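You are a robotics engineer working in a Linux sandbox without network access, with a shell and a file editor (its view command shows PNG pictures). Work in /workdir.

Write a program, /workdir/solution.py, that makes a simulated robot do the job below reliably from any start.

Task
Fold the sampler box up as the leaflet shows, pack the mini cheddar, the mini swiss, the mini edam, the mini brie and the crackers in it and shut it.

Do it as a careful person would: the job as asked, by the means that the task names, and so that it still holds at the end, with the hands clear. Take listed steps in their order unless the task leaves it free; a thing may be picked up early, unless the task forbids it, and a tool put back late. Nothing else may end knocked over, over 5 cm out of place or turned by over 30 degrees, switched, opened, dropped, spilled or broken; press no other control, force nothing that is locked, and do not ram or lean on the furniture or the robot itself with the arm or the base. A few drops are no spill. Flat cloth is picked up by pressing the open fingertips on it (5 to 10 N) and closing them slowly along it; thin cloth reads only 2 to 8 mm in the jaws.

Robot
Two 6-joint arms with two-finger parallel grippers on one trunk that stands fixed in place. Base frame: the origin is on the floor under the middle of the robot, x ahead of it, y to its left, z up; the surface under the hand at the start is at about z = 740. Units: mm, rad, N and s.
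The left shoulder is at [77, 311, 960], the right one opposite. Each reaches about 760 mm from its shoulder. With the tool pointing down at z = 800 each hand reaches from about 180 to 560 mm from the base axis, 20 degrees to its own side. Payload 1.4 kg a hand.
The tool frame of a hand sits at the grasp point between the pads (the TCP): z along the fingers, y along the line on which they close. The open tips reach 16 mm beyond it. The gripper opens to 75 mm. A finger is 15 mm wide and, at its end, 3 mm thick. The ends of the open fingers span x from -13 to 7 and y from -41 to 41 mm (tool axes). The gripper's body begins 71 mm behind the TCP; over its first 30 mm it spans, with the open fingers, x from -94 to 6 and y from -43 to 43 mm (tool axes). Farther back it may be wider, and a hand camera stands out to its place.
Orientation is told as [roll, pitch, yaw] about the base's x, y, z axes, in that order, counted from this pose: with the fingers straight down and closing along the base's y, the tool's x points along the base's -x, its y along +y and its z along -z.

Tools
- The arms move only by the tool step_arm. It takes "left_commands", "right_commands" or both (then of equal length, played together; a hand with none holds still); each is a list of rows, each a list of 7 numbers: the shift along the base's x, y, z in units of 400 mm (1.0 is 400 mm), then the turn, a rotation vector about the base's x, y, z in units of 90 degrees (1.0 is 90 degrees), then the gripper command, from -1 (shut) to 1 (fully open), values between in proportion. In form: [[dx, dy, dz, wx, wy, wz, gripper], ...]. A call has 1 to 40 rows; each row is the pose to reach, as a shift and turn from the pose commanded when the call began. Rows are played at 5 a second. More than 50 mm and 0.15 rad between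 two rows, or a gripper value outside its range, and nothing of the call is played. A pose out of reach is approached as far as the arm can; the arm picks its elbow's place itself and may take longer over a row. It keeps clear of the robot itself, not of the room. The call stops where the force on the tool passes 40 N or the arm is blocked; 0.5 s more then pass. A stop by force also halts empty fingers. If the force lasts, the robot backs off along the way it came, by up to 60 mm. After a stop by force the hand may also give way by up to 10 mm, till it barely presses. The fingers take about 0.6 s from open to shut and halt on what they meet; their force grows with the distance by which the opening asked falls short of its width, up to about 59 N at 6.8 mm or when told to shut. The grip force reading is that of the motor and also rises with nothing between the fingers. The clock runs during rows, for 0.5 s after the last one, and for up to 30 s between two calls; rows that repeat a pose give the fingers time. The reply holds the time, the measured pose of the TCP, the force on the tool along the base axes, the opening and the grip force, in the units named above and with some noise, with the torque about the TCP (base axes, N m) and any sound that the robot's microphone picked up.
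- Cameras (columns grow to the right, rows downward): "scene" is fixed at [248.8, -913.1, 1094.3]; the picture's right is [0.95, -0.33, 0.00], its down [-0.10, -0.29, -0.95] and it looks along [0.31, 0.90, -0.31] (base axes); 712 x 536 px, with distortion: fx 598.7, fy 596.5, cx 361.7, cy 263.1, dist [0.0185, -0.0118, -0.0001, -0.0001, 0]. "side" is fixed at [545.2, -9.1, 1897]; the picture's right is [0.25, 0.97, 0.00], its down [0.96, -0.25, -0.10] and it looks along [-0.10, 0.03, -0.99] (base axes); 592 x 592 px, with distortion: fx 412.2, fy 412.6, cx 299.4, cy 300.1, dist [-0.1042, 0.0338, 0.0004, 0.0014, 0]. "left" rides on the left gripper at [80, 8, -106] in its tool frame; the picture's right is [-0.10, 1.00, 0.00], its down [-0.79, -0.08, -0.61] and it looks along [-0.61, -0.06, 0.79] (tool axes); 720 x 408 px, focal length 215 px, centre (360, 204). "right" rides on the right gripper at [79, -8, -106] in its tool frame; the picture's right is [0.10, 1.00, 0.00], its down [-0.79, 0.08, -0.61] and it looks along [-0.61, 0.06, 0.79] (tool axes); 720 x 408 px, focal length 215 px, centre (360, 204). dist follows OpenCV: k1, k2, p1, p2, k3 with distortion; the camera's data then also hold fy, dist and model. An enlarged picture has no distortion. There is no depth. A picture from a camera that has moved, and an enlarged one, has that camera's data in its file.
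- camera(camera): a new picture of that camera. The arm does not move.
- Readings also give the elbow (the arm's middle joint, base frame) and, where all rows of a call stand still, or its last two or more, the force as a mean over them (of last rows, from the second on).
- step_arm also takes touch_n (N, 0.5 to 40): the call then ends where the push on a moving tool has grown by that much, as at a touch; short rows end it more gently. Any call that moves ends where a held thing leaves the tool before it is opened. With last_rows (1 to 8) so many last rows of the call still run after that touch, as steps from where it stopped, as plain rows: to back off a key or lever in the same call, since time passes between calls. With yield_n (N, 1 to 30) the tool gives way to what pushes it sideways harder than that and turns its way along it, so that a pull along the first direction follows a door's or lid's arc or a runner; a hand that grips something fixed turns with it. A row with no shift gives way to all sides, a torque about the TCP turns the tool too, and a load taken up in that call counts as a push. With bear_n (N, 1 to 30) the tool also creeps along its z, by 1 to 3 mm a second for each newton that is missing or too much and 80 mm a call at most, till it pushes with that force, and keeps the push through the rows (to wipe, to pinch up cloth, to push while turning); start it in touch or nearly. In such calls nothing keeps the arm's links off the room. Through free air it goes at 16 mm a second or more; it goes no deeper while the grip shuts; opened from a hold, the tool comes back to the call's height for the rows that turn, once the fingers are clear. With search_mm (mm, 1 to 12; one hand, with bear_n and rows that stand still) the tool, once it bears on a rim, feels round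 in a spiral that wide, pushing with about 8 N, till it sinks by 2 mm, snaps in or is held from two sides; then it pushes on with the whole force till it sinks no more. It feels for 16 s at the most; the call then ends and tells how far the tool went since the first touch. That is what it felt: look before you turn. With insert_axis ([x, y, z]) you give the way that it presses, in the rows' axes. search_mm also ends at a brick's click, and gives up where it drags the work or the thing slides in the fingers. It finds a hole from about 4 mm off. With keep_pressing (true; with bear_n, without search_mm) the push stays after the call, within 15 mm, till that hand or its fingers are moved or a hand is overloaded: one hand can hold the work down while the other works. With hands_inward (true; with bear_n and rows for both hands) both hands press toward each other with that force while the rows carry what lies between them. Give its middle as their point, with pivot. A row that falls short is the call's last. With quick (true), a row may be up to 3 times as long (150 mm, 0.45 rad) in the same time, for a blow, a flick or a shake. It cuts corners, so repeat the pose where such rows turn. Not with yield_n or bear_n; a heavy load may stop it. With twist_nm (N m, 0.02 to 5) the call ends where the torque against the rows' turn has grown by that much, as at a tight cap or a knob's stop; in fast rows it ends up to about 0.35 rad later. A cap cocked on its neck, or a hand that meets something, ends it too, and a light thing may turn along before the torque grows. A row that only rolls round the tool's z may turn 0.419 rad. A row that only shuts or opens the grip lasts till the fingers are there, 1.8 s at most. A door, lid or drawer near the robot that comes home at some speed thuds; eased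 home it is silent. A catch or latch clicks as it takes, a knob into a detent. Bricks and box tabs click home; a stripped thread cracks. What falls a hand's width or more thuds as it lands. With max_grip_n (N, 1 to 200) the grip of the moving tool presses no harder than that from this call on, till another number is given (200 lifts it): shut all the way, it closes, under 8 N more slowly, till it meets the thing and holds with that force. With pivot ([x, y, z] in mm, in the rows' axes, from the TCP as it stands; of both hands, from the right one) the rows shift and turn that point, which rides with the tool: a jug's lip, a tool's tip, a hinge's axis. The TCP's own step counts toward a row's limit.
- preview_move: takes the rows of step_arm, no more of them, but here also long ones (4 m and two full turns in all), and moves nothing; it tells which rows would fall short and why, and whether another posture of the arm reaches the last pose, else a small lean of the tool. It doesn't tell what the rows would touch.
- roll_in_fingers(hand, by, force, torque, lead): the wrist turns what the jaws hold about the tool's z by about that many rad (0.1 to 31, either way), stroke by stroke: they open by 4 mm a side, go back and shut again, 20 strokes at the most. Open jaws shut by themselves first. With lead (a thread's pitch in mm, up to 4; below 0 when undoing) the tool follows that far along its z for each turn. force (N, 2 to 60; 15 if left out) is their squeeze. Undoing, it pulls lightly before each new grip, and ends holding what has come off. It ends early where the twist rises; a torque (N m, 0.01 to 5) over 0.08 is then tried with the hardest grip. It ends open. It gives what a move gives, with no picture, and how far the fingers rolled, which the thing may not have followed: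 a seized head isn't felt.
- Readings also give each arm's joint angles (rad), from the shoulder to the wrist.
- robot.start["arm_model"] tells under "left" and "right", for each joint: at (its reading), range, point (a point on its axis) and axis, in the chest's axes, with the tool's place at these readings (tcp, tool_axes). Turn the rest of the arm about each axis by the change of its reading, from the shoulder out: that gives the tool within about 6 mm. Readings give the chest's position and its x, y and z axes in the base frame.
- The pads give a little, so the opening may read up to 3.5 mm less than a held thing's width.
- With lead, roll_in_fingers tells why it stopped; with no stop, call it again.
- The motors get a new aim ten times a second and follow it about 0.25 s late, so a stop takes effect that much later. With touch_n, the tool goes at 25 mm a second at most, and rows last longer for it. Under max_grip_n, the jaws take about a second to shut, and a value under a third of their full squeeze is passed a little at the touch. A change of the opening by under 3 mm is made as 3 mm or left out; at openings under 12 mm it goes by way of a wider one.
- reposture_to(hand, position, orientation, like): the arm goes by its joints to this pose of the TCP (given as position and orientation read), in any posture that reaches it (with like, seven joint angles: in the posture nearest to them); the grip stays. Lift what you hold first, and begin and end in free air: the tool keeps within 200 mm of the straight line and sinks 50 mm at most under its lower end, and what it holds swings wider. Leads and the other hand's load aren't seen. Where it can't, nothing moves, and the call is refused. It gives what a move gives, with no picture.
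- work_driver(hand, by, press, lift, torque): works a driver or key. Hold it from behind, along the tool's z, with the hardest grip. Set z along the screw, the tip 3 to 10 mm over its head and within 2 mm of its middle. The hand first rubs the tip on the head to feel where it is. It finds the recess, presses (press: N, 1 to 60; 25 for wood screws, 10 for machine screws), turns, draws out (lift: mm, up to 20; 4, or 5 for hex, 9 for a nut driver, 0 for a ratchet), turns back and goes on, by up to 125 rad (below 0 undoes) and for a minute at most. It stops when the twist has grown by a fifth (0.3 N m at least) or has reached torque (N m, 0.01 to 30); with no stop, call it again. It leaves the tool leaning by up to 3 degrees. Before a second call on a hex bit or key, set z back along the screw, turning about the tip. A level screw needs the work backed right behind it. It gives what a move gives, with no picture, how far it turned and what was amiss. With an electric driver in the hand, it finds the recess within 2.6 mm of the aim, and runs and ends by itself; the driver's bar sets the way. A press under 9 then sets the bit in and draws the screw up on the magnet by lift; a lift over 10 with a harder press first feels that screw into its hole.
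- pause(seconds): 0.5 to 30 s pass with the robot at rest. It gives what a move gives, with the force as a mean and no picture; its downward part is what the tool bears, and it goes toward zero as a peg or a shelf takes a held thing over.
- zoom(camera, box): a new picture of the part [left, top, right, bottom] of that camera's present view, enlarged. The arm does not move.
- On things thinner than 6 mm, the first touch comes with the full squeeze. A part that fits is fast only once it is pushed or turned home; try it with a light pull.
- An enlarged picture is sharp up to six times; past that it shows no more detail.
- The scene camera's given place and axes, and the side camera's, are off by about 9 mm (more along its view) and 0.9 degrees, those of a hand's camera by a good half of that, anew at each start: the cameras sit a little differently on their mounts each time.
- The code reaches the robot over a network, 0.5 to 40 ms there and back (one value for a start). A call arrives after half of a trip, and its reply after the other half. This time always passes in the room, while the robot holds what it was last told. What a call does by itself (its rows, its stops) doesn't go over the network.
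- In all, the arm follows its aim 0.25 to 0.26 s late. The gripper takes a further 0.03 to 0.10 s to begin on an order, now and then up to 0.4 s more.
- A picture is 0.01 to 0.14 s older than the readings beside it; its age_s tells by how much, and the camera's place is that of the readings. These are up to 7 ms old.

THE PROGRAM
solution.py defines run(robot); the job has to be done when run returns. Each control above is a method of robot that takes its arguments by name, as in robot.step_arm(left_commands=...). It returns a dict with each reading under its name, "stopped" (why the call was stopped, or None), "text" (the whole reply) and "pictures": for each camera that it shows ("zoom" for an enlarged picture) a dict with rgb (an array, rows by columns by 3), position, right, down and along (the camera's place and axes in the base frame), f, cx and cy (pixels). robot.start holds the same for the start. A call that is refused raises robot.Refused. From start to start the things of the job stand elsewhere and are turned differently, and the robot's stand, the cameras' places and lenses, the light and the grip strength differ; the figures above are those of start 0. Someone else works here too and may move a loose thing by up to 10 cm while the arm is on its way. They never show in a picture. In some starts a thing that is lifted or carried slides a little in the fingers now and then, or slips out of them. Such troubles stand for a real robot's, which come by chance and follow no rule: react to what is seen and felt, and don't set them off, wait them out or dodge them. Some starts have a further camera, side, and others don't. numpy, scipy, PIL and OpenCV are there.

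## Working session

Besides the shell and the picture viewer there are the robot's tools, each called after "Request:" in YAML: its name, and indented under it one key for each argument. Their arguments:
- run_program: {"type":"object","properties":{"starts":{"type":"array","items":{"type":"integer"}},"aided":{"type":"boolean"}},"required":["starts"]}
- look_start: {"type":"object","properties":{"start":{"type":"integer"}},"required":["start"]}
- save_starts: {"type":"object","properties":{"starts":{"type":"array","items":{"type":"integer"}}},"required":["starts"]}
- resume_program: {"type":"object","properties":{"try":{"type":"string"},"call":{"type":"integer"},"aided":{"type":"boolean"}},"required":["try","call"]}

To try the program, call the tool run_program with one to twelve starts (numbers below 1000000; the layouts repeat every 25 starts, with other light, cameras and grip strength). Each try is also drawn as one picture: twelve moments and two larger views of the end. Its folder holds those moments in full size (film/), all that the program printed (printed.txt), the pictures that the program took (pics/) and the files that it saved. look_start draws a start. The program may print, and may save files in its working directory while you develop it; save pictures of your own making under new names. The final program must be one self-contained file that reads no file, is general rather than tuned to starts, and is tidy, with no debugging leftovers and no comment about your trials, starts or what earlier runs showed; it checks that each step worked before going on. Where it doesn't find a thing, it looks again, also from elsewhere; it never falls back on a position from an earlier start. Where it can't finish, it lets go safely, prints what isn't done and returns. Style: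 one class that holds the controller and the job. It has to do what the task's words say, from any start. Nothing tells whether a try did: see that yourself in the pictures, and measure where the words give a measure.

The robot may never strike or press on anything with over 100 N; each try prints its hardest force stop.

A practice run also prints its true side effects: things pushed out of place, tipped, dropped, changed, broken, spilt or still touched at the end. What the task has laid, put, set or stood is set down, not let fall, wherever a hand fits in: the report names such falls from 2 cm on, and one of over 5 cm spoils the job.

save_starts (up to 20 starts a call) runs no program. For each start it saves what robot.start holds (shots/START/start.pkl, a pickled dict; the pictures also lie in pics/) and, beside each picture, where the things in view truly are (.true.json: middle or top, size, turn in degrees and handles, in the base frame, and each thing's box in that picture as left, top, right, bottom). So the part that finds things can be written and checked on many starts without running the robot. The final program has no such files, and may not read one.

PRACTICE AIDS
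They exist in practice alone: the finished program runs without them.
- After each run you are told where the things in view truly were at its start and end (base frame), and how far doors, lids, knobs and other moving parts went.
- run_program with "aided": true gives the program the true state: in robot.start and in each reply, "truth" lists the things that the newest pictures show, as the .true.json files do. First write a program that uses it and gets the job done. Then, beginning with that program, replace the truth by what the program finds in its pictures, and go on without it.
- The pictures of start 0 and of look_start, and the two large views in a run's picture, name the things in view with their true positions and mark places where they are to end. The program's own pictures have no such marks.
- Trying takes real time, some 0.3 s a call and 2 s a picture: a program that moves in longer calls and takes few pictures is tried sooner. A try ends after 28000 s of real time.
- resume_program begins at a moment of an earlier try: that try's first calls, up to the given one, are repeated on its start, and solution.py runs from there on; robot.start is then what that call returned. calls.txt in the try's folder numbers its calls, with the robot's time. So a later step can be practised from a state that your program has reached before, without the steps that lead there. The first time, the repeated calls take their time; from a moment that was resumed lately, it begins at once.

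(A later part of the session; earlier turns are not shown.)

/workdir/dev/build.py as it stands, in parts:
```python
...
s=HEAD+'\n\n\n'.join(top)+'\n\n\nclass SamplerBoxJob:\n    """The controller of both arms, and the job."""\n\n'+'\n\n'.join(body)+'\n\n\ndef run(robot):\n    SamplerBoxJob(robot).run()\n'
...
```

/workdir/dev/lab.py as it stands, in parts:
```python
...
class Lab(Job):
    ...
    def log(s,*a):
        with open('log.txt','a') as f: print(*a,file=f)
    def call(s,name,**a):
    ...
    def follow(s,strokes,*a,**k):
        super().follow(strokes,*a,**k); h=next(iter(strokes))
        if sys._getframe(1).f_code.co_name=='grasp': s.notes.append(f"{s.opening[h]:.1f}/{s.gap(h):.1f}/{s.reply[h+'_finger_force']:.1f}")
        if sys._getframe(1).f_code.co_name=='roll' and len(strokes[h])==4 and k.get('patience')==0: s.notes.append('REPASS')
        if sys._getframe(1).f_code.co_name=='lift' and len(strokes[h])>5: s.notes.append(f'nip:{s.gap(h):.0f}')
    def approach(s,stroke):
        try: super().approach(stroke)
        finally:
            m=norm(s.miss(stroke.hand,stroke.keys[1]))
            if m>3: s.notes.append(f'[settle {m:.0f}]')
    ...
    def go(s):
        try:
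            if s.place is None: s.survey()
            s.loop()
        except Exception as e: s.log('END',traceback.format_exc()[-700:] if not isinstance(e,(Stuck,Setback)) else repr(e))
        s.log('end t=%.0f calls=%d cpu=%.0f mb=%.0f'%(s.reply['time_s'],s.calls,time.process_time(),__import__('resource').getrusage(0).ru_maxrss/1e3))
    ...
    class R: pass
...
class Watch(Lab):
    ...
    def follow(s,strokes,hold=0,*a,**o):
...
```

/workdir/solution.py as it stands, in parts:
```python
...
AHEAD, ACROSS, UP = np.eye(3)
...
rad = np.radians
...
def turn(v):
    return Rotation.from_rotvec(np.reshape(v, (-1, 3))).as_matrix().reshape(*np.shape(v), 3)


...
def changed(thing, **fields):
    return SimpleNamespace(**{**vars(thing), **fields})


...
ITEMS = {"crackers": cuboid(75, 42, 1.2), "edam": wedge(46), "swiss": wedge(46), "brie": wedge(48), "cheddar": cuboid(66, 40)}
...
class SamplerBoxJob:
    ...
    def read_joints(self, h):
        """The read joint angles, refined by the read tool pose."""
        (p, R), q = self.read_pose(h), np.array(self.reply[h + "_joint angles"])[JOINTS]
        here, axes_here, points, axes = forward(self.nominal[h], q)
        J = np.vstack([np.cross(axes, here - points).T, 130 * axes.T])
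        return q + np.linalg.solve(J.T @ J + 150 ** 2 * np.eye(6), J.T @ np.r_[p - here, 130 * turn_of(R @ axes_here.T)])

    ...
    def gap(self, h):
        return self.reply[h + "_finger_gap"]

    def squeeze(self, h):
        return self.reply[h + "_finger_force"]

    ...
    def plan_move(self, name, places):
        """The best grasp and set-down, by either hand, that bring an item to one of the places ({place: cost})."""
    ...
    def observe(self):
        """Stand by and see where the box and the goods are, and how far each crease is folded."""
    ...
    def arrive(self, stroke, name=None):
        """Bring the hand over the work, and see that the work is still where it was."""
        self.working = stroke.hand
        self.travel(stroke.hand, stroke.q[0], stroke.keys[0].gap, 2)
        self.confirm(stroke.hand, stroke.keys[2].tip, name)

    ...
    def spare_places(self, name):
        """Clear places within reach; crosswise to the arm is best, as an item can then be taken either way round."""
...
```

```bash
cd /workdir && cat dev/x_grip2.py | sed -n 3,40p; for d in runs/114_*; do echo $d; grep -B1 CRACK $d/log.txt | cut -c1-200; done; echo; grep -h "^G" runs/114_start99/log.txt | head -30 | paste - - ; for d in runs/100_*; do echo $d; tail -n 22 $d/log.txt | cut -c1-200 | grep -v "^end" | head -14; done
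```

```text
S=int(os.getcwd().split('start')[-1])
LEAD,ASK=[(6.2,40.7),(6.2,40.7),(3.3,40.7),(9.3,40.7),(6.2,40.4),(3.3,40.4),(6.2,40.7),(6.2,40.7),(3.3,40.7),(6.2,41.0)][S//25]
class Grip(Lab):
    def rows(s,h,gap,n,**o):
        t=s.reply['time_s']; r=s.call('step_arm',**{h+'_commands':[[0]*6+[gap/37.5-1]]*n},**o); s.opening[h]=gap
        if r['stopped']: s.command[h]=s.read_joints(h)
        return f"{s.reply['time_s']-t:.1f}s {s.gap(h):.1f}/{s.squeeze(h):.1f}"+(' CRACK' if 'crack' in r['text'] else '')+(' stop' if r['stopped'] else '')
    def work(s):
        s.mark=s.calls; s.observe(); h='right'; s.log('set',LEAD,ASK)
        for _ in range(4): s.log('free',s.rows(h,66,3,max_grip_n=200),s.rows(h,ASK+LEAD,3),s.rows(h,ASK,3,max_grip_n=2),s.rows(h,ASK,2))
        s.rows(h,75,3,max_grip_n=200)
        name='crackers'; pick,put=s.plan_move(name,s.spare_places(name)).strokes
        h,(over,near,down)=pick.hand,pick.keys
        s.arrive(pick,name); s.approach(pick); s.follow({h:[down]},1,4); out=[]
        for i in range(50):
            k=changed(down,tip=down.tip+down.R[:,1]*s.chance.uniform(-3,3),R=turn(UP*rad(s.chance.uniform(-3,3)))@down.R,opening=60)
            s.follow({h:[k]},1,max_grip_n=200)
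            o=[s.rows(h,ASK+LEAD,3),s.rows(h,ASK,3,max_grip_n=2),s.rows(h,ASK,2)]
            s.log(i,*o)
            if 'CRACK' in ''.join(o): break
            s.rows(h,60,2,max_grip_n=200)
        return False
def run(robot):
    Grip(robot).go()
runs/114_start163
G 4 1.3s 47.5/0.0 1.1s 41.0/4.2 0.9s 41.0/4.3
G 5 1.3s 44.3/0.5 1.5s 40.3/0.1 CRACK stop 0.9s 40.3/0.1
runs/114_start18
G 3 1.4s 47.2/0.1 1.1s 41.4/6.2 0.9s 41.4/6.5
G 4 1.4s 47.4/0.1 1.7s 41.2/0.1 CRACK stop 0.9s 41.2/0.1
runs/114_start194
G 0 1.4s 44.8/0.0 1.1s 42.2/1.3 0.9s 42.2/1.9
G 1 1.3s 45.1/0.1 1.6s 41.1/0.0 CRACK 0.9s 41.1/0.0
runs/114_start38
G 1 1.3s 44.2/0.1 1.1s 41.1/4.4 0.9s 41.1/4.8
G 2 1.3s 45.2/0.2 1.5s 40.5/0.3 CRACK 1.0s 40.5/0.2
runs/114_start69
G 4 1.3s 47.3/0.4 1.3s 41.2/5.4 0.9s 41.2/4.7
G 5 1.3s 44.2/0.1 1.6s 40.0/0.0 CRACK stop 0.9s 40.0/0.0
runs/114_start99

G 0 1.3s 45.0/0.1 1.2s 41.6/3.0 0.9s 41.6/3.1	G 1 1.3s 44.6/0.1 1.2s 41.6/5.4 0.9s 41.6/5.2
G 2 1.4s 44.4/0.0 1.0s 41.2/3.5 stop 0.9s 41.2/3.3	G 3 1.4s 47.2/0.1 1.3s 41.2/5.3 0.9s 41.2/5.1
G 4 1.4s 48.0/0.0 1.5s 40.4/10.5 stop 0.9s 40.4/9.5	G 5 1.3s 44.4/0.2 1.1s 40.4/8.5 1.0s 40.4/8.6
G 0 1.4s 44.6/0.7 1.1s 41.2/3.7 0.9s 41.2/3.9	G 1 1.4s 44.2/0.0 1.1s 41.2/4.8 0.9s 41.2/4.2
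G 2 1.3s 45.0/0.2 1.6s 41.6/2.7 0.9s 41.6/2.9	G 3 1.4s 47.4/0.0 1.3s 40.4/0.1 0.9s 40.4/0.0
G 4 1.3s 47.4/0.6 1.3s 42.0/0.1 0.9s 42.0/0.1	G 5 1.1s 44.0/0.0 1.1s 40.0/0.1 0.9s 40.0/0.1
G 0 1.3s 45.0/0.1 1.4s 41.0/0.0 0.9s 41.0/0.1	G 1 1.4s 45.0/0.0 1.1s 41.0/0.0 0.9s 41.2/0.4
G 2 1.3s 45.2/1.1 1.3s 41.2/0.7 0.9s 41.2/0.2	G 3 1.6s 47.2/0.1 1.3s 40.2/0.1 0.9s 40.2/0.2
G 4 1.3s 47.2/0.0 1.3s 40.2/0.1 0.9s 40.2/0.1	G 5 1.3s 44.2/0.1 1.2s 40.2/0.1 0.9s 40.2/0.1
G 0 1.4s 45.2/0.1 1.3s 41.2/0.0 0.9s 41.2/0.0	G 1 1.1s 45.2/0.1 1.7s 41.2/0.1 0.9s 41.2/0.1
G 2 1.3s 45.2/0.0 1.3s 41.2/0.2 1.0s 41.2/0.7	G 3 1.4s 48.0/0.2 1.3s 41.2/0.1 0.9s 41.2/0.1
G 4 1.3s 48.0/0.1 1.3s 41.2/0.1 0.9s 41.2/0.0	G 5 1.3s 44.0/0.0 1.1s 40.0/0.1 0.9s 40.0/0.0
G 0 1.3s 45.2/0.1 1.8s 41.2/0.1 0.9s 41.2/0.1	G 1 1.4s 45.2/0.9 1.1s 41.2/0.0 0.9s 41.2/0.0
G 2 1.3s 45.2/0.0 1.1s 41.2/0.1 0.9s 41.2/0.0	G 3 1.3s 48.0/0.1 1.3s 41.2/0.1 1.0s 41.2/0.0
G 4 1.3s 48.0/0.1 1.3s 42.2/0.1 0.9s 42.2/0.0	G 5 1.3s 44.2/0.0 1.1s 40.2/0.0 0.9s 40.2/0.1
runs/100_start12
   ->
@524 t=456 move the cheddar 4.4 l5.1 pla=[374_490__-1],gri=[-1__0__0] | l4.6 pla=[459_486___2],gri=[-1__0__0]
    [fix l [ 1 -4  0]] 40.0/40.1/1.8 39.3/39.8/5.1
@573 t=495 move the crackers 4.5 r4.7 pla=[_348_-352____2],gri=[-1__0__0] | r5.0 pla=[_412_-415___-2],gri=[-1__0__0]
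   SETBACK 606 crackers was missed relocate/carry/grasp 42.0/42.2/0.0 41.3/41.1/0.1 40.6/41.1/0.1 39.9/40.1/0.1 39.2/39.1/0.1 38.5/38.1/0.1 37.8/38.1/0.1 37.1/37.1/0.1 36.4/36.0/0.1 66.0/66.0/0.1
   ->
@622 t=538 move the edam 4.5 l3.0 pla=[265_514___2],gri=[-1__0_14] | l5.8 pla=[283_595___2],gri=[-1__0_14]
    46.0/46.6/2.6 45.3/46.2/6.8
@653 t=560 move the crackers 4.4 r3.9 pla=[_348_-351____2],gri=[1_0_0] | r5.0 pla=[_423_-371___-2],gri=[1_0_0]
   SETBACK 682 crackers was missed relocate/carry/grasp 42.0/42.2/0.1 41.3/41.1/0.1 40.6/41.1/0.1 39.9/40.1/0.1 39.2/39.1/0.1 38.5/38.1/0.2 37.8/38.1/0.0 37.1/37.1/0.0 36.4/36.0/0.1 66.0/66.0/0.1
   ->
@698 t=599 move the brie 4.3 l2.4 pla=[451_609___2],gri=[_1__0_14] | l2.8 pla=[407_659___2],gri=[_1__0_14]
    48.0/48.3/3.4 47.3/47.9/4.1
@737 t=629 move the crackers 4.4 r3.9 pla=[_347_-352____2],gri=[1_0_0] | r3.4 pla=[_332_-427___-2],gri=[1_0_0]
runs/100_start4
    42.0/41.8/2.1 41.3/40.5/9.0
@459 t=429 move the cheddar 4.4 l5.2 pla=[352_357___2],gri=[-1__0__0] | l5.0 pla=[412_414__-1],gri=[-1__0__0]
    40.0/40.5/0.1 39.3/40.1/2.9 38.6/39.9/6.1
@498 t=462 move the crackers 4.4 r4.7 pla=[_402_-577___-2],gri=[1_0_0] | r5.0 pla=[_317_-566____1],gri=[1_0_0]
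   SETBACK 535 crackers was missed relocate/carry/grasp 42.0/42.4/0.1 41.3/41.6/0.7 40.6/41.2/3.1 [521 heard: crack] [521 STOP row 7 (right): held thing left tool] 39.9/39.5/0.1 39.2/39.5/0.1 38.5/38.
   ->
@551 t=513 move the edam 4.1 l3.2 pla=[497_335__-2],gri=[__1___0_-14] | l3.2 pla=[499_331__-2],gri=[__1___0_-14]
    [settle 4] 46.0/46.5/4.0 45.3/46.5/7.2
@598 t=542 move the crackers 4.4 r4.2 pla=[_399_-575___-2],gri=[1_0_0] | r2.7 pla=[_484_-565___-2],gri=[1_0_0]
   SETBACK 633 crackers was missed relocate/carry/grasp [fix r [-2  3  0]] 42.0/41.6/0.1 41.3/41.6/0.0 40.6/40.7/0.1 39.9/39.5/0.2 39.2/39.5/0.1 38.5/38.6/0.0 37.8/37.6/0.1 37.1/36.7/0.1 36.4/36.7/0.1
   ->
@649 t=588 move the brie 4.0 l2.5 pla=[539_456__-1],gri=[__1___0_-14] | l2.7 pla=[513_511___3],gri=[__1___0_-14]
    48.0/48.5/0.0 [674 STOP row 7 (left): held thing left tool] 47.3/47.3/56.3
@692 t=625 move the crackers 4.4 r3.9 pla=[_401_-576___-2],gri=[1_0_0] | r4.9 pla=[_348_-533___-2],gri=[1_0_0]
runs/100_start8
   ->
@444 t=372 move the cheddar 4.4 l4.4 pla=[344_392__-1],gri=[-1__0__0] | l3.7 pla=[293_489__-1],gri=[-1__0__0]
    40.0/40.3/0.2 39.3/39.9/4.0 38.6/39.9/10.5
@481 t=399 move the crackers 4.5 r4.0 pla=[_309_-457___-2],gri=[-1__0__0] | r5.0 pla=[_355_-357____1],gri=[-1__0__0]
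   SETBACK 516 crackers was missed relocate/carry/grasp 42.0/42.6/0.2 41.3/41.4/0.1 40.6/40.3/0.1 39.9/40.3/0.1 39.2/39.5/0.1 38.5/38.4/0.1 37.8/37.2/0.5 37.1/37.2/0.1 36.4/36.5/0.6 66.0/66.5/0.1
   ->
@532 t=442 move the edam 4.5 l3.3 pla=[477_432___2],gri=[_1__0_14] | l4.4 pla=[499_331__-2],gri=[_1__0_14]
    [555 STOP row 7 (left): held thing left tool] 46.0/46.0/51.4
@579 t=480 move the crackers 4.4 r4.0 pla=[_310_-456___-2],gri=[-1__0__0] | r4.8 pla=[_317_-566____1],gri=[-1__0__0]
   SETBACK 610 crackers was missed relocate/carry/grasp 42.0/42.6/0.1 41.3/41.4/0.1 40.6/40.3/0.1 39.9/40.3/0.0 39.2/39.5/0.0 38.5/38.4/0.1 37.8/37.2/0.1 37.1/37.2/0.1 36.4/36.5/0.2 66.0/66.5/0.1
   ->
@626 t=519 move the brie 4.4 l3.2 pla=[431_532__-1],gri=[__1___0_-14] | l3.1 pla=[513_511__-1],gri=[__1___0_-14]
    48.0/48.6/2.4 [653 STOP row 7 (left): held thing left tool] 47.3/47.5/53.6
@675 t=550 move the crackers 4.4 r3.9 pla=[_308_-457___-2],gri=[-1__0__0] | r4.9 pla=[_374_-496____1],gri=[-1__0__0]
runs/100_start9
@496 t=417 move the cheddar 4.4 l2.8 pla=[503_473__-1],gri=[1_0_0] | l4.6 pla=[433_533___2],gri=[1_0_0]
    40.0/40.4/0.0 [517 STOP row 7 (left): held thing left tool] 39.3/39.2/51.6
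@537 t=451 move the crackers 3.6 r3.9 pla=[_608_-459___-1],gri=[_1_38__0] | r3.9 pla=[_551_-396____1],gri=[_1_38__0]
   SETBACK 572 crackers was missed relocate/carry/grasp [fix r [-3  2 -0]] 42.0/42.0/0.0 41.3/41.2/0.0 40.6/40.0/0.1 39.9/40.0/0.0 39.2/39.2/0.1 38.5/38.0/0.1 37.8/38.0/0.0 37.1/37.2/0.0 36.4/36.0/0.1
   ->
@588 t=498 move the edam 4.4 l5.0 pla=[350_356___2],gri=[__1___0_-14] | l5.8 pla=[423_370___2],gri=[__1___0_-14]
    [609 STOP row 7 (left): held thing left tool] 46.0/45.6/51.2
@623 t=522 move the crackers 3.6 r3.9 pla=[_610_-459___-1],gri=[_1_38__0] | r3.9 pla=[_535_-455____1],gri=[_1_38__0]
   SETBACK 658 crackers was missed relocate/carry/grasp [fix r [3 3 0]] 42.0/42.0/0.0 41.3/41.2/0.1 40.6/40.0/0.0 39.9/40.0/0.1 39.2/39.2/0.0 38.5/38.0/0.1 37.8/38.0/0.1 37.1/37.2/0.1 36.4/36.0/0.2 66
   ->
@674 t=568 move the brie 4.3 l3.2 pla=[547_356___2],gri=[__1___0_-14] | l2.7 pla=[535_454__-1],gri=[__1___0_-14]
    48.0/48.4/5.2
@713 t=601 move the crackers 3.6 r3.9 pla=[_609_-459___-1],gri=[_1_38__0] | r3.3 pla=[_567_-537___-1],gri=[_1_38__0]
   SETBACK 748 crackers was missed relocate/carry/grasp 42.0/42.0/0.1 41.3/41.0/0.0 40.6/41.0/0.1 39.9/39.8/0.0 39.2/38.8/0.1 38.5/38.8/0.0 37.8/37.8/0.0 37.1/36.8/0.0 36.4/35.8/0.1 66.0/66.0/0.6
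```

```bash
cd /workdir && for d in runs/100_*; do echo $d; grep -A2 "move the crackers" $d/log.txt | grep -E "42\.0/" | cut -c1-230 | sed 's/SETBACK [0-9]* crackers was missed relocate.carry.grasp/MISS/' | awk '{print} /MISS/{exit}'; done; grep -n "def grasp" -A14 runs/100_start4/solution.py src_*/job.py 2>/dev/null | head -5; sed -n 2080,2084p runs/125_start428/calls.txt; for d in runs/113_*; do grep -B1 CRACK $d/log.txt | cut -c1-200; done; grep -h "^free" runs/113_start{69,99,224,228}/log.txt | cut -c1-90
```

```text
runs/100_start12
    42.0/42.2/0.1 41.3/41.5/2.3 40.6/41.1/3.5 39.9/40.5/9.8
   MISS [fix r [ 2 -4  0]] 42.0/42.2/0.0 41.3/41.5/2.0 40.6/41.1/3.6 [204 heard: crack] [204 STOP row 7 (right): held thing left tool] 39.9/40.1/0.1 39.2/39.1/0.1 38.5/38.1/0.0 37.8/
runs/100_start4
    [fix r [-2 -3  0]] 42.0/42.0/0.6 41.3/41.4/2.3 40.6/41.0/3.9 39.9/40.9/4.8
    [fix r [ 3 -2  0]] 42.0/42.0/0.7 41.3/41.4/2.3 40.6/41.0/4.0 39.9/40.9/5.0
    42.0/42.0/0.0 41.3/41.4/2.2 40.6/41.0/3.7 39.9/40.9/4.5
    42.0/41.8/2.1 41.3/40.5/9.0
   MISS 42.0/42.4/0.1 41.3/41.6/0.7 40.6/41.2/3.1 [521 heard: crack] [521 STOP row 7 (right): held thing left tool] 39.9/39.5/0.1 39.2/39.5/0.1 38.5/38.6/0.0 37.8/37.6/0.0 37.1/36.7/
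runs/100_start8
    42.0/42.2/0.0 41.3/41.4/2.5 40.6/41.0/4.2
    42.0/42.2/0.1 41.3/41.8/3.3 [256 STOP row 7 (right): held thing left tool] 40.6/40.3/9.7
   SETBACK 332 row 11 (right): held thing left tool relocate/carry/set_down/travel/play 42.0/41.8/1.5 41.3/41.4/3.0 40.6/41.0/4.4 [332 STOP row 11 (right): held thing left tool]
   MISS 42.0/41.8/2.0 [408 STOP row 7 (right): held thing left tool] 41.3/41.4/2.8 40.6/41.0/3.6 [414 heard: crack] [414 STOP row 7 (right): held thing left tool] 39.9/40.3/0.0 39.2/
runs/100_start9
   MISS [settle 8] 42.0/42.0/0.1 [124 STOP row 7 (right): held thing left tool] 41.3/41.6/2.2 40.6/41.2/3.9 [130 heard: crack] [130 STOP row 7 (right): held thing left tool] 39.9/40.
src_104/job.py:187:    def grasp(self, h, item, down):
src_104/job.py-188-        """The jaws close slowly to little less than the item's width, since a limit on their force alone is passed at the touch."""
src_104/job.py-189-        for opening in item.width - item.give - 0.3 * np.arange(4):
src_104/job.py-190-            for _ in range(2):
src_104/job.py-191-                self.follow({h: [changed(down, opening=opening)]}, 2, max_grip_n=2)
2080 1620.5 s preview_move
2081 1621.6 s step_arm
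2082 1621.6 s preview_move
2083 1623.2 s step_arm
2084 1623.2 s preview_move
41 1.3s 46.8/0.0 1.4s 40.6/5.3 0.9s 40.6/5.7
42 1.4s 46.6/0.1 1.7s 40.8/0.0 CRACK stop 0.9s 40.8/0.0
42 1.3s 44.0/0.1 1.0s 40.9/4.8 stop 0.9s 40.9/5.6
43 1.4s 44.0/0.4 1.0s 40.7/0.0 CRACK stop 1.0s 40.7/0.2
free 9.6s 65.9/0.0 1.4s 44.0/0.1 1.1s 40.0/0.0 0.9s 40.0/0.0
free 1.3s 65.9/0.0 1.3s 44.0/0.1 1.2s 40.0/0.1 0.9s 40.0/0.0
free 1.3s 65.9/0.1 1.3s 44.0/0.0 1.2s 40.0/0.0 0.9s 40.0/0.0
free 1.3s 65.9/0.1 1.3s 44.0/0.0 1.1s 40.0/0.1 1.0s 40.0/0.1
free 5.1s 66.0/0.0 1.3s 50.0/0.2 1.6s 40.0/0.0 0.9s 40.0/0.1
free 1.3s 66.0/0.0 1.3s 50.0/0.1 1.5s 40.0/0.1 1.0s 40.0/0.0
free 1.3s 66.0/0.0 1.1s 50.0/0.0 1.5s 40.0/0.1 0.9s 40.0/0.1
free 1.4s 66.0/0.1 1.3s 50.0/0.1 1.5s 40.0/0.1 0.9s 40.0/0.0
free 6.0s 66.0/0.1 1.4s 43.9/0.0 1.1s 40.9/0.1 1.0s 40.9/0.1
free 1.3s 66.0/0.1 1.3s 43.9/0.0 1.2s 39.9/0.0 0.9s 39.9/0.1
free 1.4s 66.0/0.1 1.3s 43.9/0.0 1.1s 39.9/0.0 1.0s 39.9/0.1
free 1.3s 66.0/0.0 1.3s 43.9/0.0 1.2s 39.9/0.1 0.9s 39.9/0.1
free 4.5s 66.0/0.1 1.3s 47.0/0.1 1.3s 40.1/0.1 0.9s 40.1/0.0
free 1.4s 66.0/0.0 1.3s 47.0/0.1 1.3s 40.1/0.1 0.9s 40.1/0.0
free 1.3s 66.0/0.0 1.3s 47.0/0.1 1.4s 40.1/0.0 0.9s 40.1/0.1
free 1.3s 66.0/0.1 1.3s 47.0/0.0 1.3s 40.1/0.1 1.0s 40.1/0.1
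```

```bash
cd /workdir
cat > dev/x_grip4.py <<'EOF'
import sys; sys.path.insert(0,'/workdir/dev')
from lab import *
S=int(os.getcwd().split('start')[-1]); K=S//25
class Grip(Lab):
    def rows(s,h,gap,n,dz=0,**o):
        t=s.reply['time_s']; r=s.call('step_arm',**{h+'_commands':[[0,0,dz/400,0,0,0,gap/37.5-1]]*n},**o); s.opening[h]=gap
        if r['stopped']: s.command[h]=s.read_joints(h)
        return f"{s.reply['time_s']-t:.1f}s {s.gap(h):.1f}/{s.squeeze(h):.1f}"+(' CRACK' if 'crack' in r['text'] else '')+(' stop' if r['stopped'] else '')
    def trace(s,h,n):
        t=s.reply['time_s']; out=[]
        for _ in range(n):
            r=s.robot.preview_move(**{h+'_commands':[[0]*6+[s.opening[h]/37.5-1]]})
            if 'left_position' not in r: r=s.robot.camera(camera=h)
            s.reply=r; out.append(f"{r['time_s']-t:.2f}:{s.gap(h):.1f}/{s.squeeze(h):.0f}"+('CRACK' if 'crack' in r['text'] else ''))
        return out
    def work(s):
        s.mark=s.calls; s.observe(); h='right'
        if K==2:
            for cap in (200,2):
              for d in (.5,1,1.4,1.6,2,2.5,3,3.3,3.7,4,4.4,5,-1,-1.4,-1.6,-2.5):
                o=[]
                for i in range(4):
                    s.rows(h,60,2,max_grip_n=200); s.rows(h,45,2); g=s.gap(h); t=s.reply['time_s']; s.rows(h,45-d,2,max_grip_n=cap); o.append(f'{g:.1f}>{g-s.gap(h):.1f}({s.reply["time_s"]-t:.1f})')
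                s.log('F',cap,d,*o)
            for i in range(4):
                s.rows(h,75,3,max_grip_n=200); s.log('T',s.rows(h,20,1,dz=(-1)**i*2),*s.trace(h,10))
            for i in range(3):
                s.rows(h,75,3,max_grip_n=200); s.log('T2',s.rows(h,20,1,dz=(-1)**i*2,max_grip_n=2),*s.trace(h,10))
            return False
        name=['crackers','cheddar'][K]; pick,put=s.plan_move(name,s.spare_places(name)).strokes
        h,(over,near,down)=pick.hand,pick.keys
        s.arrive(pick,name); s.approach(pick); s.follow({h:[down]},1,4)
        for i in range(16):
            ask=[41.5,41.,41.,40.6][i%4] if K==0 else [39.5,39,38,36][i%4]
            s.rows(h,66,3,max_grip_n=200); s.log('T',ask,s.rows(h,ask,1,dz=(-1)**i*2),*s.trace(h,9),'|',s.rows(h,ask,2))
        return False
def run(robot):
    Grip(robot).go()
EOF
cp dev/x_grip4.py solution.py
```

```text
(no output)
```

Request:
run_program:
  starts: [18,43,68]
  aided: true

```text
start 18: the program crashed; ended at 85 s after 91 calls; force stops 0; side effects: mini crackers is still touched; picture: runs/126_start18/film.png
truly, at the start (base frame, mm): sampler box middle [457.0, 105.0, 741.0], turned 176.0 degrees; mini cheddar middle [676.0, 394.0, 751.0], turned 152.0 degrees; sampler box inside top [457.0, 104.0, 743.0], turned 176.0 degrees; mini swiss middle [365.0, -425.0, 751.0], turned 167.0 degrees; mini edam middle [548.0, 463.0, 751.0], turned -150.0 degrees; mini brie middle [418.0, 430.0, 751.0], turned -96.0 degrees; crackers middle [545.0, -354.0, 751.0], turned -103.0 degrees; sampler box lid flap middle [428.0, -263.0, 741.0], turned to 0.0 degrees (shut 90.0, open 0.0); sampler box right lid wing middle [324.0, -140.0, 741.0], turned to 0.0 degrees (shut 90.0, open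 0.0); sampler box lid middle [437.0, -145.0, 741.0], turned to 0.0 degrees (shut 90.0, open 0.0); sampler box right front ear middle [344.0, 242.0, 741.0], turned to -0.0 degrees (shut 90.0, open 0.0); sampler box inner wall middle [471.0, 292.0, 741.0], turned to 0.0 degrees (shut 90.0, open 0.0); sampler box wall top middle [469.0, 263.0, 741.0], turned to -0.0 degrees (shut 90.0, open 0.0); sampler box left lid wing middle [550.0, -158.0, 741.0], turned to 0.0 degrees (shut 90.0, open 0.0); sampler box front wall middle [467.0, 233.0, 741.0], turned to -0.0 degrees (shut 90.0, open 0.0)
truly, at the end (base frame, mm): sampler box middle [457.0, 105.0, 741.0], turned 176.0 degrees; mini cheddar middle [676.0, 394.0, 751.0], turned 152.0 degrees; sampler box inside top [457.0, 104.0, 743.0], turned 176.0 degrees; mini swiss middle [365.0, -425.0, 751.0], turned 167.0 degrees; mini edam middle [548.0, 463.0, 751.0], turned -150.0 degrees; mini brie middle [418.0, 430.0, 751.0], turned -96.0 degrees; crackers middle [548.0, -355.0, 751.0], turned -105.0 degrees; sampler box lid flap middle [428.0, -263.0, 741.0], turned to 0.0 degrees (shut 90.0, open 0.0); sampler box left lid wing middle [550.0, -158.0, 741.0], turned to 0.0 degrees (shut 90.0, open 0.0); sampler box lid middle [437.0, -145.0, 741.0], turned to 0.0 degrees (shut 90.0, open 0.0); sampler box right lid wing middle [324.0, -140.0, 741.0], turned to 0.0 degrees (shut 90.0, open 0.0); sampler box right front ear middle [344.0, 242.0, 741.0], turned to -0.0 degrees (shut 90.0, open 0.0); sampler box left back ear middle [570.0, -31.0, 741.0], turned to 0.0 degrees (shut 90.0, open 0.0); sampler box back wall middle [447.0, -23.0, 741.0], turned to -0.0 degrees (shut 90.0, open 0.0); sampler box inner wall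 middle [471.0, 292.0, 741.0], turned to 0.0 degrees (shut 90.0, open 0.0); sampler box wall top middle [469.0, 263.0, 741.0], turned to -0.0 degrees (shut 90.0, open 0.0)
truly, parts that move: sampler box lid flap turns from 90 (shut) to 0 (open) degrees: 0 at the start, 0 to 0 on the way, 0 at the end; sampler box right lid wing turns from 90 (shut) to 0 (open) degrees: 0 at the start, 0 to 0 on the way, 0 at the end; sampler box lid turns from 90 (shut) to 0 (open) degrees: 0 at the start, 0 to 0 on the way, 0 at the end; sampler box right front ear turns from 90 (shut) to 0 (open) degrees: -0 at the start, -0 to -0 on the way, -0 at the end; sampler box inner wall turns from 90 (shut) to 0 (open) degrees: 0 at the start, 0 to 0 on the way, 0 at the end; sampler box wall top turns from 90 (shut) to 0 (open) degrees: -0 at the start, -0 to -0 on the way, -0 at the end; sampler box left lid wing turns from 90 (shut) to 0 (open) degrees: 0 at the start, 0 to 0 on the way, 0 at the end; sampler box front wall turns from 90 (shut) to 0 (open) degrees: -0 at the start, -0 to -0 on the way, -0 at the end
Traceback (most recent call last):
  File "solution.py", line 38, in run
    Grip(robot).go()
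    ~~~~~~~~~~~~~~^^
  File "/workdir/dev/lab.py", line 112, in go
    s.log('end t=%.0f calls=%d cpu=%.0f mb=%.0f'%(s.reply['time_s'],s.calls,time.process_time(),__import__('resource').getrusage(0).ru_maxrss/1e3))
                                                  ~~~~~~~^^^^^^^^^^
KeyError: 'time_s'

start 43: the program crashed; ended at 86 s after 91 calls; force stops 0; side effects: mini cheddar is still touched; picture: runs/126_start43/film.png
truly, at the start (base frame, mm): sampler box middle [457.0, 105.0, 741.0], turned 176.0 degrees; mini cheddar middle [676.0, 394.0, 751.0], turned 152.0 degrees; sampler box inside top [457.0, 104.0, 743.0], turned 176.0 degrees; mini swiss middle [365.0, -424.0, 751.0], turned 167.0 degrees; mini edam middle [548.0, 463.0, 751.0], turned -150.0 degrees; mini brie middle [418.0, 430.0, 751.0], turned -96.0 degrees; crackers middle [546.0, -354.0, 751.0], turned -103.0 degrees; sampler box right front ear middle [344.0, 242.0, 741.0], turned to -0.0 degrees (shut 90.0, open 0.0); sampler box right side middle [334.0, 115.0, 741.0], turned to 0.0 degrees (shut 90.0, open 0.0); sampler box front wall middle [467.0, 233.0, 741.0], turned to -0.0 degrees (shut 90.0, open 0.0); sampler box wall top middle [469.0, 263.0, 741.0], turned to -0.0 degrees (shut 90.0, open 0.0); sampler box inner wall middle [471.0, 292.0, 741.0], turned to 0.0 degrees (shut 90.0, open 0.0); sampler box lid flap middle [428.0, -263.0, 741.0], turned to 0.0 degrees (shut 90.0, open 0.0); sampler box right back ear middle [324.0, -12.0, 741.0], turned to 0.0 degrees (shut 90.0, open 0.0); sampler box back wall middle [447.0, -22.0, 741.0], turned to -0.0 degrees (shut 90.0, open 0.0); sampler box left front ear middle [589.0, 223.0, 741.0], turned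 to -0.0 degrees (shut 90.0, open 0.0)
truly, at the end (base frame, mm): sampler box middle [457.0, 105.0, 741.0], turned 176.0 degrees; mini cheddar middle [675.0, 392.0, 751.0], turned 151.0 degrees; sampler box inside top [457.0, 104.0, 743.0], turned 176.0 degrees; mini swiss middle [365.0, -424.0, 751.0], turned 167.0 degrees; mini edam middle [548.0, 463.0, 751.0], turned -150.0 degrees; mini brie middle [418.0, 430.0, 751.0], turned -96.0 degrees; crackers middle [546.0, -354.0, 751.0], turned -103.0 degrees; sampler box left front ear middle [589.0, 223.0, 741.0], turned to -0.0 degrees (shut 90.0, open 0.0); sampler box inner wall middle [471.0, 292.0, 741.0], turned to 0.0 degrees (shut 90.0, open 0.0); sampler box wall top middle [469.0, 263.0, 741.0], turned to -0.0 degrees (shut 90.0, open 0.0); sampler box front wall middle [467.0, 233.0, 741.0], turned to -0.0 degrees (shut 90.0, open 0.0); sampler box leaflet middle [773.0, 117.0, 873.0], turned -96.0 degrees; sampler box left side middle [580.0, 96.0, 741.0], turned to 0.0 degrees (shut 90.0, open 0.0); sampler box lid flap middle [428.0, -263.0, 741.0], turned to 0.0 degrees (shut 90.0, open 0.0); sampler box right front ear middle [344.0, 242.0, 741.0], turned to -0.0 degrees (shut 90.0, open 0.0); sampler box right lid wing middle [325.0, -140.0, 741.0], turned to 0.0 degrees (shut 90.0, open 0.0)
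truly, parts that move: sampler box right front ear turns from 90 (shut) to 0 (open) degrees: -0 at the start, -0 to -0 on the way, -0 at the end; sampler box right side turns from 90 (shut) to 0 (open) degrees: 0 at the start, 0 to 0 on the way, 0 at the end; sampler box front wall turns from 90 (shut) to 0 (open) degrees: -0 at the start, -0 to -0 on the way, -0 at the end; sampler box wall top turns from 90 (shut) to 0 (open) degrees: -0 at the start, -0 to -0 on the way, -0 at the end; sampler box inner wall turns from 90 (shut) to 0 (open) degrees: 0 at the start, 0 to 0 on the way, 0 at the end; sampler box lid flap turns from 90 (shut) to 0 (open) degrees: 0 at the start, 0 to 0 on the way, 0 at the end; sampler box right back ear turns from 90 (shut) to 0 (open) degrees: 0 at the start, 0 to 0 on the way, 0 at the end; sampler box back wall turns from 90 (shut) to 0 (open) degrees: -0 at the start, -0 to -0 on the way, -0 at the end
Traceback (most recent call last):
  File "solution.py", line 38, in run
    Grip(robot).go()
    ~~~~~~~~~~~~~~^^
  File "/workdir/dev/lab.py", line 112, in go
    s.log('end t=%.0f calls=%d cpu=%.0f mb=%.0f'%(s.reply['time_s'],s.calls,time.process_time(),__import__('resource').getrusage(0).ru_maxrss/1e3))
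                                                  ~~~~~~~^^^^^^^^^^
KeyError: 'time_s'

start 68: the program crashed; ended at 501 s after 460 calls; force stops 0; side effects: none; picture: runs/126_start68/film.png
truly, at the start (base frame, mm): sampler box middle [457.0, 105.0, 741.0], turned 176.0 degrees; mini cheddar middle [676.0, 394.0, 751.0], turned 152.0 degrees; sampler box inside top [457.0, 104.0, 743.0], turned 176.0 degrees; mini swiss middle [365.0, -424.0, 751.0], turned 167.0 degrees; mini edam middle [548.0, 463.0, 751.0], turned -150.0 degrees; mini brie middle [418.0, 430.0, 751.0], turned -96.0 degrees; crackers middle [546.0, -354.0, 751.0], turned -103.0 degrees; sampler box right front ear middle [344.0, 242.0, 741.0], turned to -0.0 degrees (shut 90.0, open 0.0); sampler box lid flap middle [428.0, -263.0, 741.0], turned to 0.0 degrees (shut 90.0, open 0.0); sampler box right side middle [334.0, 115.0, 741.0], turned to 0.0 degrees (shut 90.0, open 0.0); sampler box front wall middle [467.0, 233.0, 741.0], turned to -0.0 degrees (shut 90.0, open 0.0); sampler box wall top middle [469.0, 263.0, 741.0], turned to -0.0 degrees (shut 90.0, open 0.0); sampler box inner wall middle [471.0, 292.0, 741.0], turned to 0.0 degrees (shut 90.0, open 0.0); sampler box right back ear middle [324.0, -12.0, 741.0], turned to 0.0 degrees (shut 90.0, open 0.0); sampler box right lid wing middle [325.0, -140.0, 741.0], turned to 0.0 degrees (shut 90.0, open 0.0); sampler box lid middle [437.0, -145.0, 741.0], turned to 0.0 degrees (shut 90.0, open 0.0)
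truly, at the end (base frame, mm): sampler box middle [457.0, 105.0, 741.0], turned 176.0 degrees; mini cheddar middle [676.0, 394.0, 751.0], turned 152.0 degrees; sampler box inside top [457.0, 104.0, 743.0], turned 176.0 degrees; mini swiss middle [365.0, -424.0, 751.0], turned 167.0 degrees; mini edam middle [548.0, 463.0, 751.0], turned -150.0 degrees; mini brie middle [418.0, 430.0, 751.0], turned -96.0 degrees; crackers middle [546.0, -354.0, 751.0], turned -103.0 degrees; sampler box right front ear middle [344.0, 242.0, 741.0], turned to -0.0 degrees (shut 90.0, open 0.0); sampler box lid flap middle [428.0, -263.0, 741.0], turned to 0.0 degrees (shut 90.0, open 0.0); sampler box inner wall middle [471.0, 292.0, 741.0], turned to 0.0 degrees (shut 90.0, open 0.0); sampler box wall top middle [469.0, 263.0, 741.0], turned to -0.0 degrees (shut 90.0, open 0.0); sampler box front wall middle [467.0, 233.0, 741.0], turned to -0.0 degrees (shut 90.0, open 0.0); sampler box right lid wing middle [325.0, -140.0, 741.0], turned to 0.0 degrees (shut 90.0, open 0.0); sampler box right side middle [334.0, 115.0, 741.0], turned to 0.0 degrees (shut 90.0, open 0.0); sampler box lid middle [437.0, -145.0, 741.0], turned to 0.0 degrees (shut 90.0, open 0.0); sampler box left front ear middle [589.0, 223.0, 741.0], turned to -0.0 degrees (shut 90.0, open 0.0)
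truly, parts that move: sampler box right front ear turns from 90 (shut) to 0 (open) degrees: -0 at the start, -0 to -0 on the way, -0 at the end; sampler box lid flap turns from 90 (shut) to 0 (open) degrees: 0 at the start, 0 to 0 on the way, 0 at the end; sampler box right side turns from 90 (shut) to 0 (open) degrees: 0 at the start, 0 to 0 on the way, 0 at the end; sampler box front wall turns from 90 (shut) to 0 (open) degrees: -0 at the start, -0 to -0 on the way, -0 at the end; sampler box wall top turns from 90 (shut) to 0 (open) degrees: -0 at the start, -0 to -0 on the way, -0 at the end; sampler box inner wall turns from 90 (shut) to 0 (open) degrees: 0 at the start, 0 to 0 on the way, 0 at the end; sampler box right back ear turns from 90 (shut) to 0 (open) degrees: 0 at the start, 0 to 0 on the way, 0 at the end; sampler box right lid wing turns from 90 (shut) to 0 (open) degrees: 0 at the start, 0 to 0 on the way, 0 at the end
Traceback (most recent call last):
  File "solution.py", line 38, in run
    Grip(robot).go()
    ~~~~~~~~~~~~~~^^
  File "/workdir/dev/lab.py", line 112, in go
    s.log('end t=%.0f calls=%d cpu=%.0f mb=%.0f'%(s.reply['time_s'],s.calls,time.process_time(),__import__('resource').getrusage(0).ru_maxrss/1e3))
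                                                  ~~~~~~~^^^^^^^^^^
KeyError: 'time_s'
```

```bash
cd /workdir && for s in 68 18 43; do d=$(ls -dt runs/*_start$s | head -1); echo $d; grep -E "^(F|T|END|  File|[A-Z][a-z]*Err)" $d/log.txt | cut -c1-230; done
```

```text
runs/126_start68
F 200 0.5 45.1>0.0(0.9) 45.1>0.0(1.0) 45.1>0.0(0.9) 45.1>0.0(1.0)
F 200 1 45.1>0.0(0.9) 45.1>0.0(1.0) 45.1>0.0(0.9) 45.1>0.0(1.0)
F 200 1.4 45.1>0.0(0.9) 45.1>0.0(1.0) 45.1>0.0(0.9) 45.1>0.0(1.0)
F 200 1.6 45.1>0.0(0.9) 45.1>0.0(1.0) 45.1>0.0(0.9) 45.1>0.0(1.0)
F 200 2 45.1>3.1(0.9) 45.1>3.1(1.0) 45.1>3.1(0.9) 45.1>3.1(1.0)
F 200 2.5 45.1>3.1(0.9) 45.1>3.1(1.0) 45.1>3.1(0.9) 45.1>3.1(1.0)
F 200 3 45.1>3.1(0.9) 45.1>3.1(1.0) 45.1>3.1(0.9) 45.1>3.1(1.0)
F 200 3.3 45.1>3.1(0.9) 45.1>3.1(1.0) 45.1>3.1(0.9) 45.1>3.1(1.0)
F 200 3.7 45.1>4.2(0.9) 45.1>4.2(1.0) 45.1>4.2(0.9) 45.1>4.2(1.0)
F 200 4 45.1>4.2(0.9) 45.1>4.2(1.0) 45.1>4.2(0.9) 45.1>4.2(1.5)
F 200 4.4 45.1>4.2(1.1) 45.1>4.2(1.0) 45.1>4.2(1.1) 45.1>4.2(1.2)
F 200 5 45.1>5.1(1.1) 45.1>5.1(1.0) 45.1>5.1(1.1) 45.1>5.1(1.2)
F 200 -1 45.1>0.0(0.9) 45.1>0.0(1.0) 45.1>0.0(0.9) 45.1>0.0(1.0)
F 200 -1.4 45.1>0.0(0.9) 45.1>0.0(1.0) 45.1>0.0(0.9) 45.1>0.0(1.0)
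F 200 -1.6 45.1>0.0(0.9) 45.1>0.0(1.0) 45.1>0.0(0.9) 45.1>0.0(1.0)
F 200 -2.5 45.1>-2.8(0.9) 45.1>-2.8(1.0) 45.1>-2.8(0.9) 45.1>-2.8(1.0)
F 2 0.5 45.1>0.0(0.9) 45.1>0.0(1.0) 45.1>0.0(0.9) 45.1>0.0(1.0)
F 2 1 45.1>1.1(1.4) 45.1>1.1(1.5) 45.1>3.1(1.5) 45.1>1.1(1.4)
F 2 1.4 45.1>1.1(1.5) 45.1>1.1(1.5) 45.1>3.1(1.0) 45.1>1.1(1.5)
F 2 1.6 45.1>1.1(1.8) 45.1>1.1(1.5) 45.1>1.1(1.5) 45.1>1.1(1.5)
F 2 2 45.1>4.2(1.5) 45.1>4.2(1.5) 45.1>4.2(1.5) 45.1>4.2(1.5)
F 2 2.5 45.1>4.2(1.0) 45.1>4.2(0.9) 45.1>3.1(1.0) 45.1>4.2(0.9)
F 2 3 45.1>4.2(1.0) 45.1>4.2(0.9) 45.1>3.1(1.0) 45.1>4.2(0.9)
F 2 3.3 45.1>4.2(1.5) 45.1>3.1(0.9) 45.1>4.2(1.0) 45.1>4.2(0.9)
F 2 3.7 45.1>4.2(1.0) 45.1>4.2(0.9) 45.1>4.2(1.0) 45.1>3.1(0.9)
F 2 4 45.1>4.2(1.0) 45.1>4.2(0.9) 45.1>4.2(1.0) 45.1>6.2(0.9)
F 2 4.4 45.1>4.2(0.9) 45.1>6.2(1.1) 45.1>4.2(1.0) 45.1>6.2(1.1)
F 2 5 45.1>6.2(1.0) 45.1>6.2(0.9) 45.1>7.0(1.0) 45.1>7.3(1.7)
F 2 -1 44.8>0.0(1.0) 44.8>0.0(0.9) 44.8>0.0(1.0) 44.8>0.0(0.9)
F 2 -1.4 44.8>0.0(1.0) 44.8>0.0(0.9) 44.8>0.0(1.0) 44.8>0.0(0.9)
F 2 -1.6 44.8>0.0(1.0) 44.8>0.0(0.9) 44.8>0.0(1.0) 44.8>0.0(0.9)
F 2 -2.5 44.8>-3.1(1.0) 44.8>-3.1(0.9) 44.8>-3.1(1.0) 44.8>-3.1(0.9)
END Traceback (most recent call last):
  File "/workdir/dev/lab.py", line 110, in go
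  File "/workdir/src/job.py", line 514, in loop
  File "solution.py", line 26, in work
  File "solution.py", line 14, in trace
KeyError: 'time_s'
runs/126_start18
END Traceback (most recent call last):
  File "/workdir/dev/lab.py", line 110, in go
  File "/workdir/src/job.py", line 514, in loop
  File "solution.py", line 35, in work
  File "solution.py", line 14, in trace
KeyError: 'time_s'
runs/126_start43
END Traceback (most recent call last):
  File "/workdir/dev/lab.py", line 110, in go
  File "/workdir/src/job.py", line 514, in loop
  File "solution.py", line 35, in work
  File "solution.py", line 14, in trace
KeyError: 'time_s'
```

```bash
cd /workdir
cat > dev/x_grip5.py <<'EOF'
import sys; sys.path.insert(0,'/workdir/dev')
from lab import *
S=int(os.getcwd().split('start')[-1]); K=S//25
class Grip(Lab):
    def state(s,h):
        n=''.join(s.notes); s.notes=[]
        return f"{s.gap(h):.1f}/{s.squeeze(h):.1f}"+('CRACK' if 'crack' in n else '')+('stop' if 'STOP' in n else '')
    def work(s):
        s.mark=s.calls; s.observe()
        name='cheddar' if K==0 else 'crackers'; w=ITEMS[name].width
        pick,put=s.plan_move(name,s.spare_places(name)).strokes
        h,(over,near,down)=pick.hand,pick.keys
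        s.arrive(pick,name); s.approach(pick); s.follow({h:[down]},1,4,max_grip_n=200); zero=0
        for i in range(75):
            mode=i%3 if K==0 else 1 if K==5 else 0
            k=changed(down,tip=down.tip+down.R[:,1]*s.chance.uniform(-3,3),R=turn(UP*rad(s.chance.uniform(-4,4)))@down.R,opening=58)
            s.follow({h:[k]},2); s.notes=[]
            g=s.gap(h); g0=g-round(g-(w+[1.6,2.6,2.6][mode])); s.follow({h:[changed(k,opening=g0)]},2); o=[s.state(h)]
            ask=g0-[2.3,3.7,4.3][mode]; s.follow({h:[changed(k,opening=ask)]},2); o.append(s.state(h))
            if i%2:
                s.follow({h:[changed(k,tip=k.tip+15*UP,opening=ask)]},1); o.append(s.state(h))
                s.follow({h:[changed(k,opening=ask)]},1); o.append(s.state(h))
            s.log('G',i,mode,f'{g0:.1f} {ask:.1f}',*o)
            zero=zero+1 if s.squeeze(h)<.6 else 0
            if 'CRACK' in ''.join(o) or zero>3: break
            s.follow({h:[changed(k,opening=58)]},1)
        return False
def run(robot):
    Grip(robot).go()
EOF
cp dev/x_grip5.py solution.py
```

```text
(no output)
```

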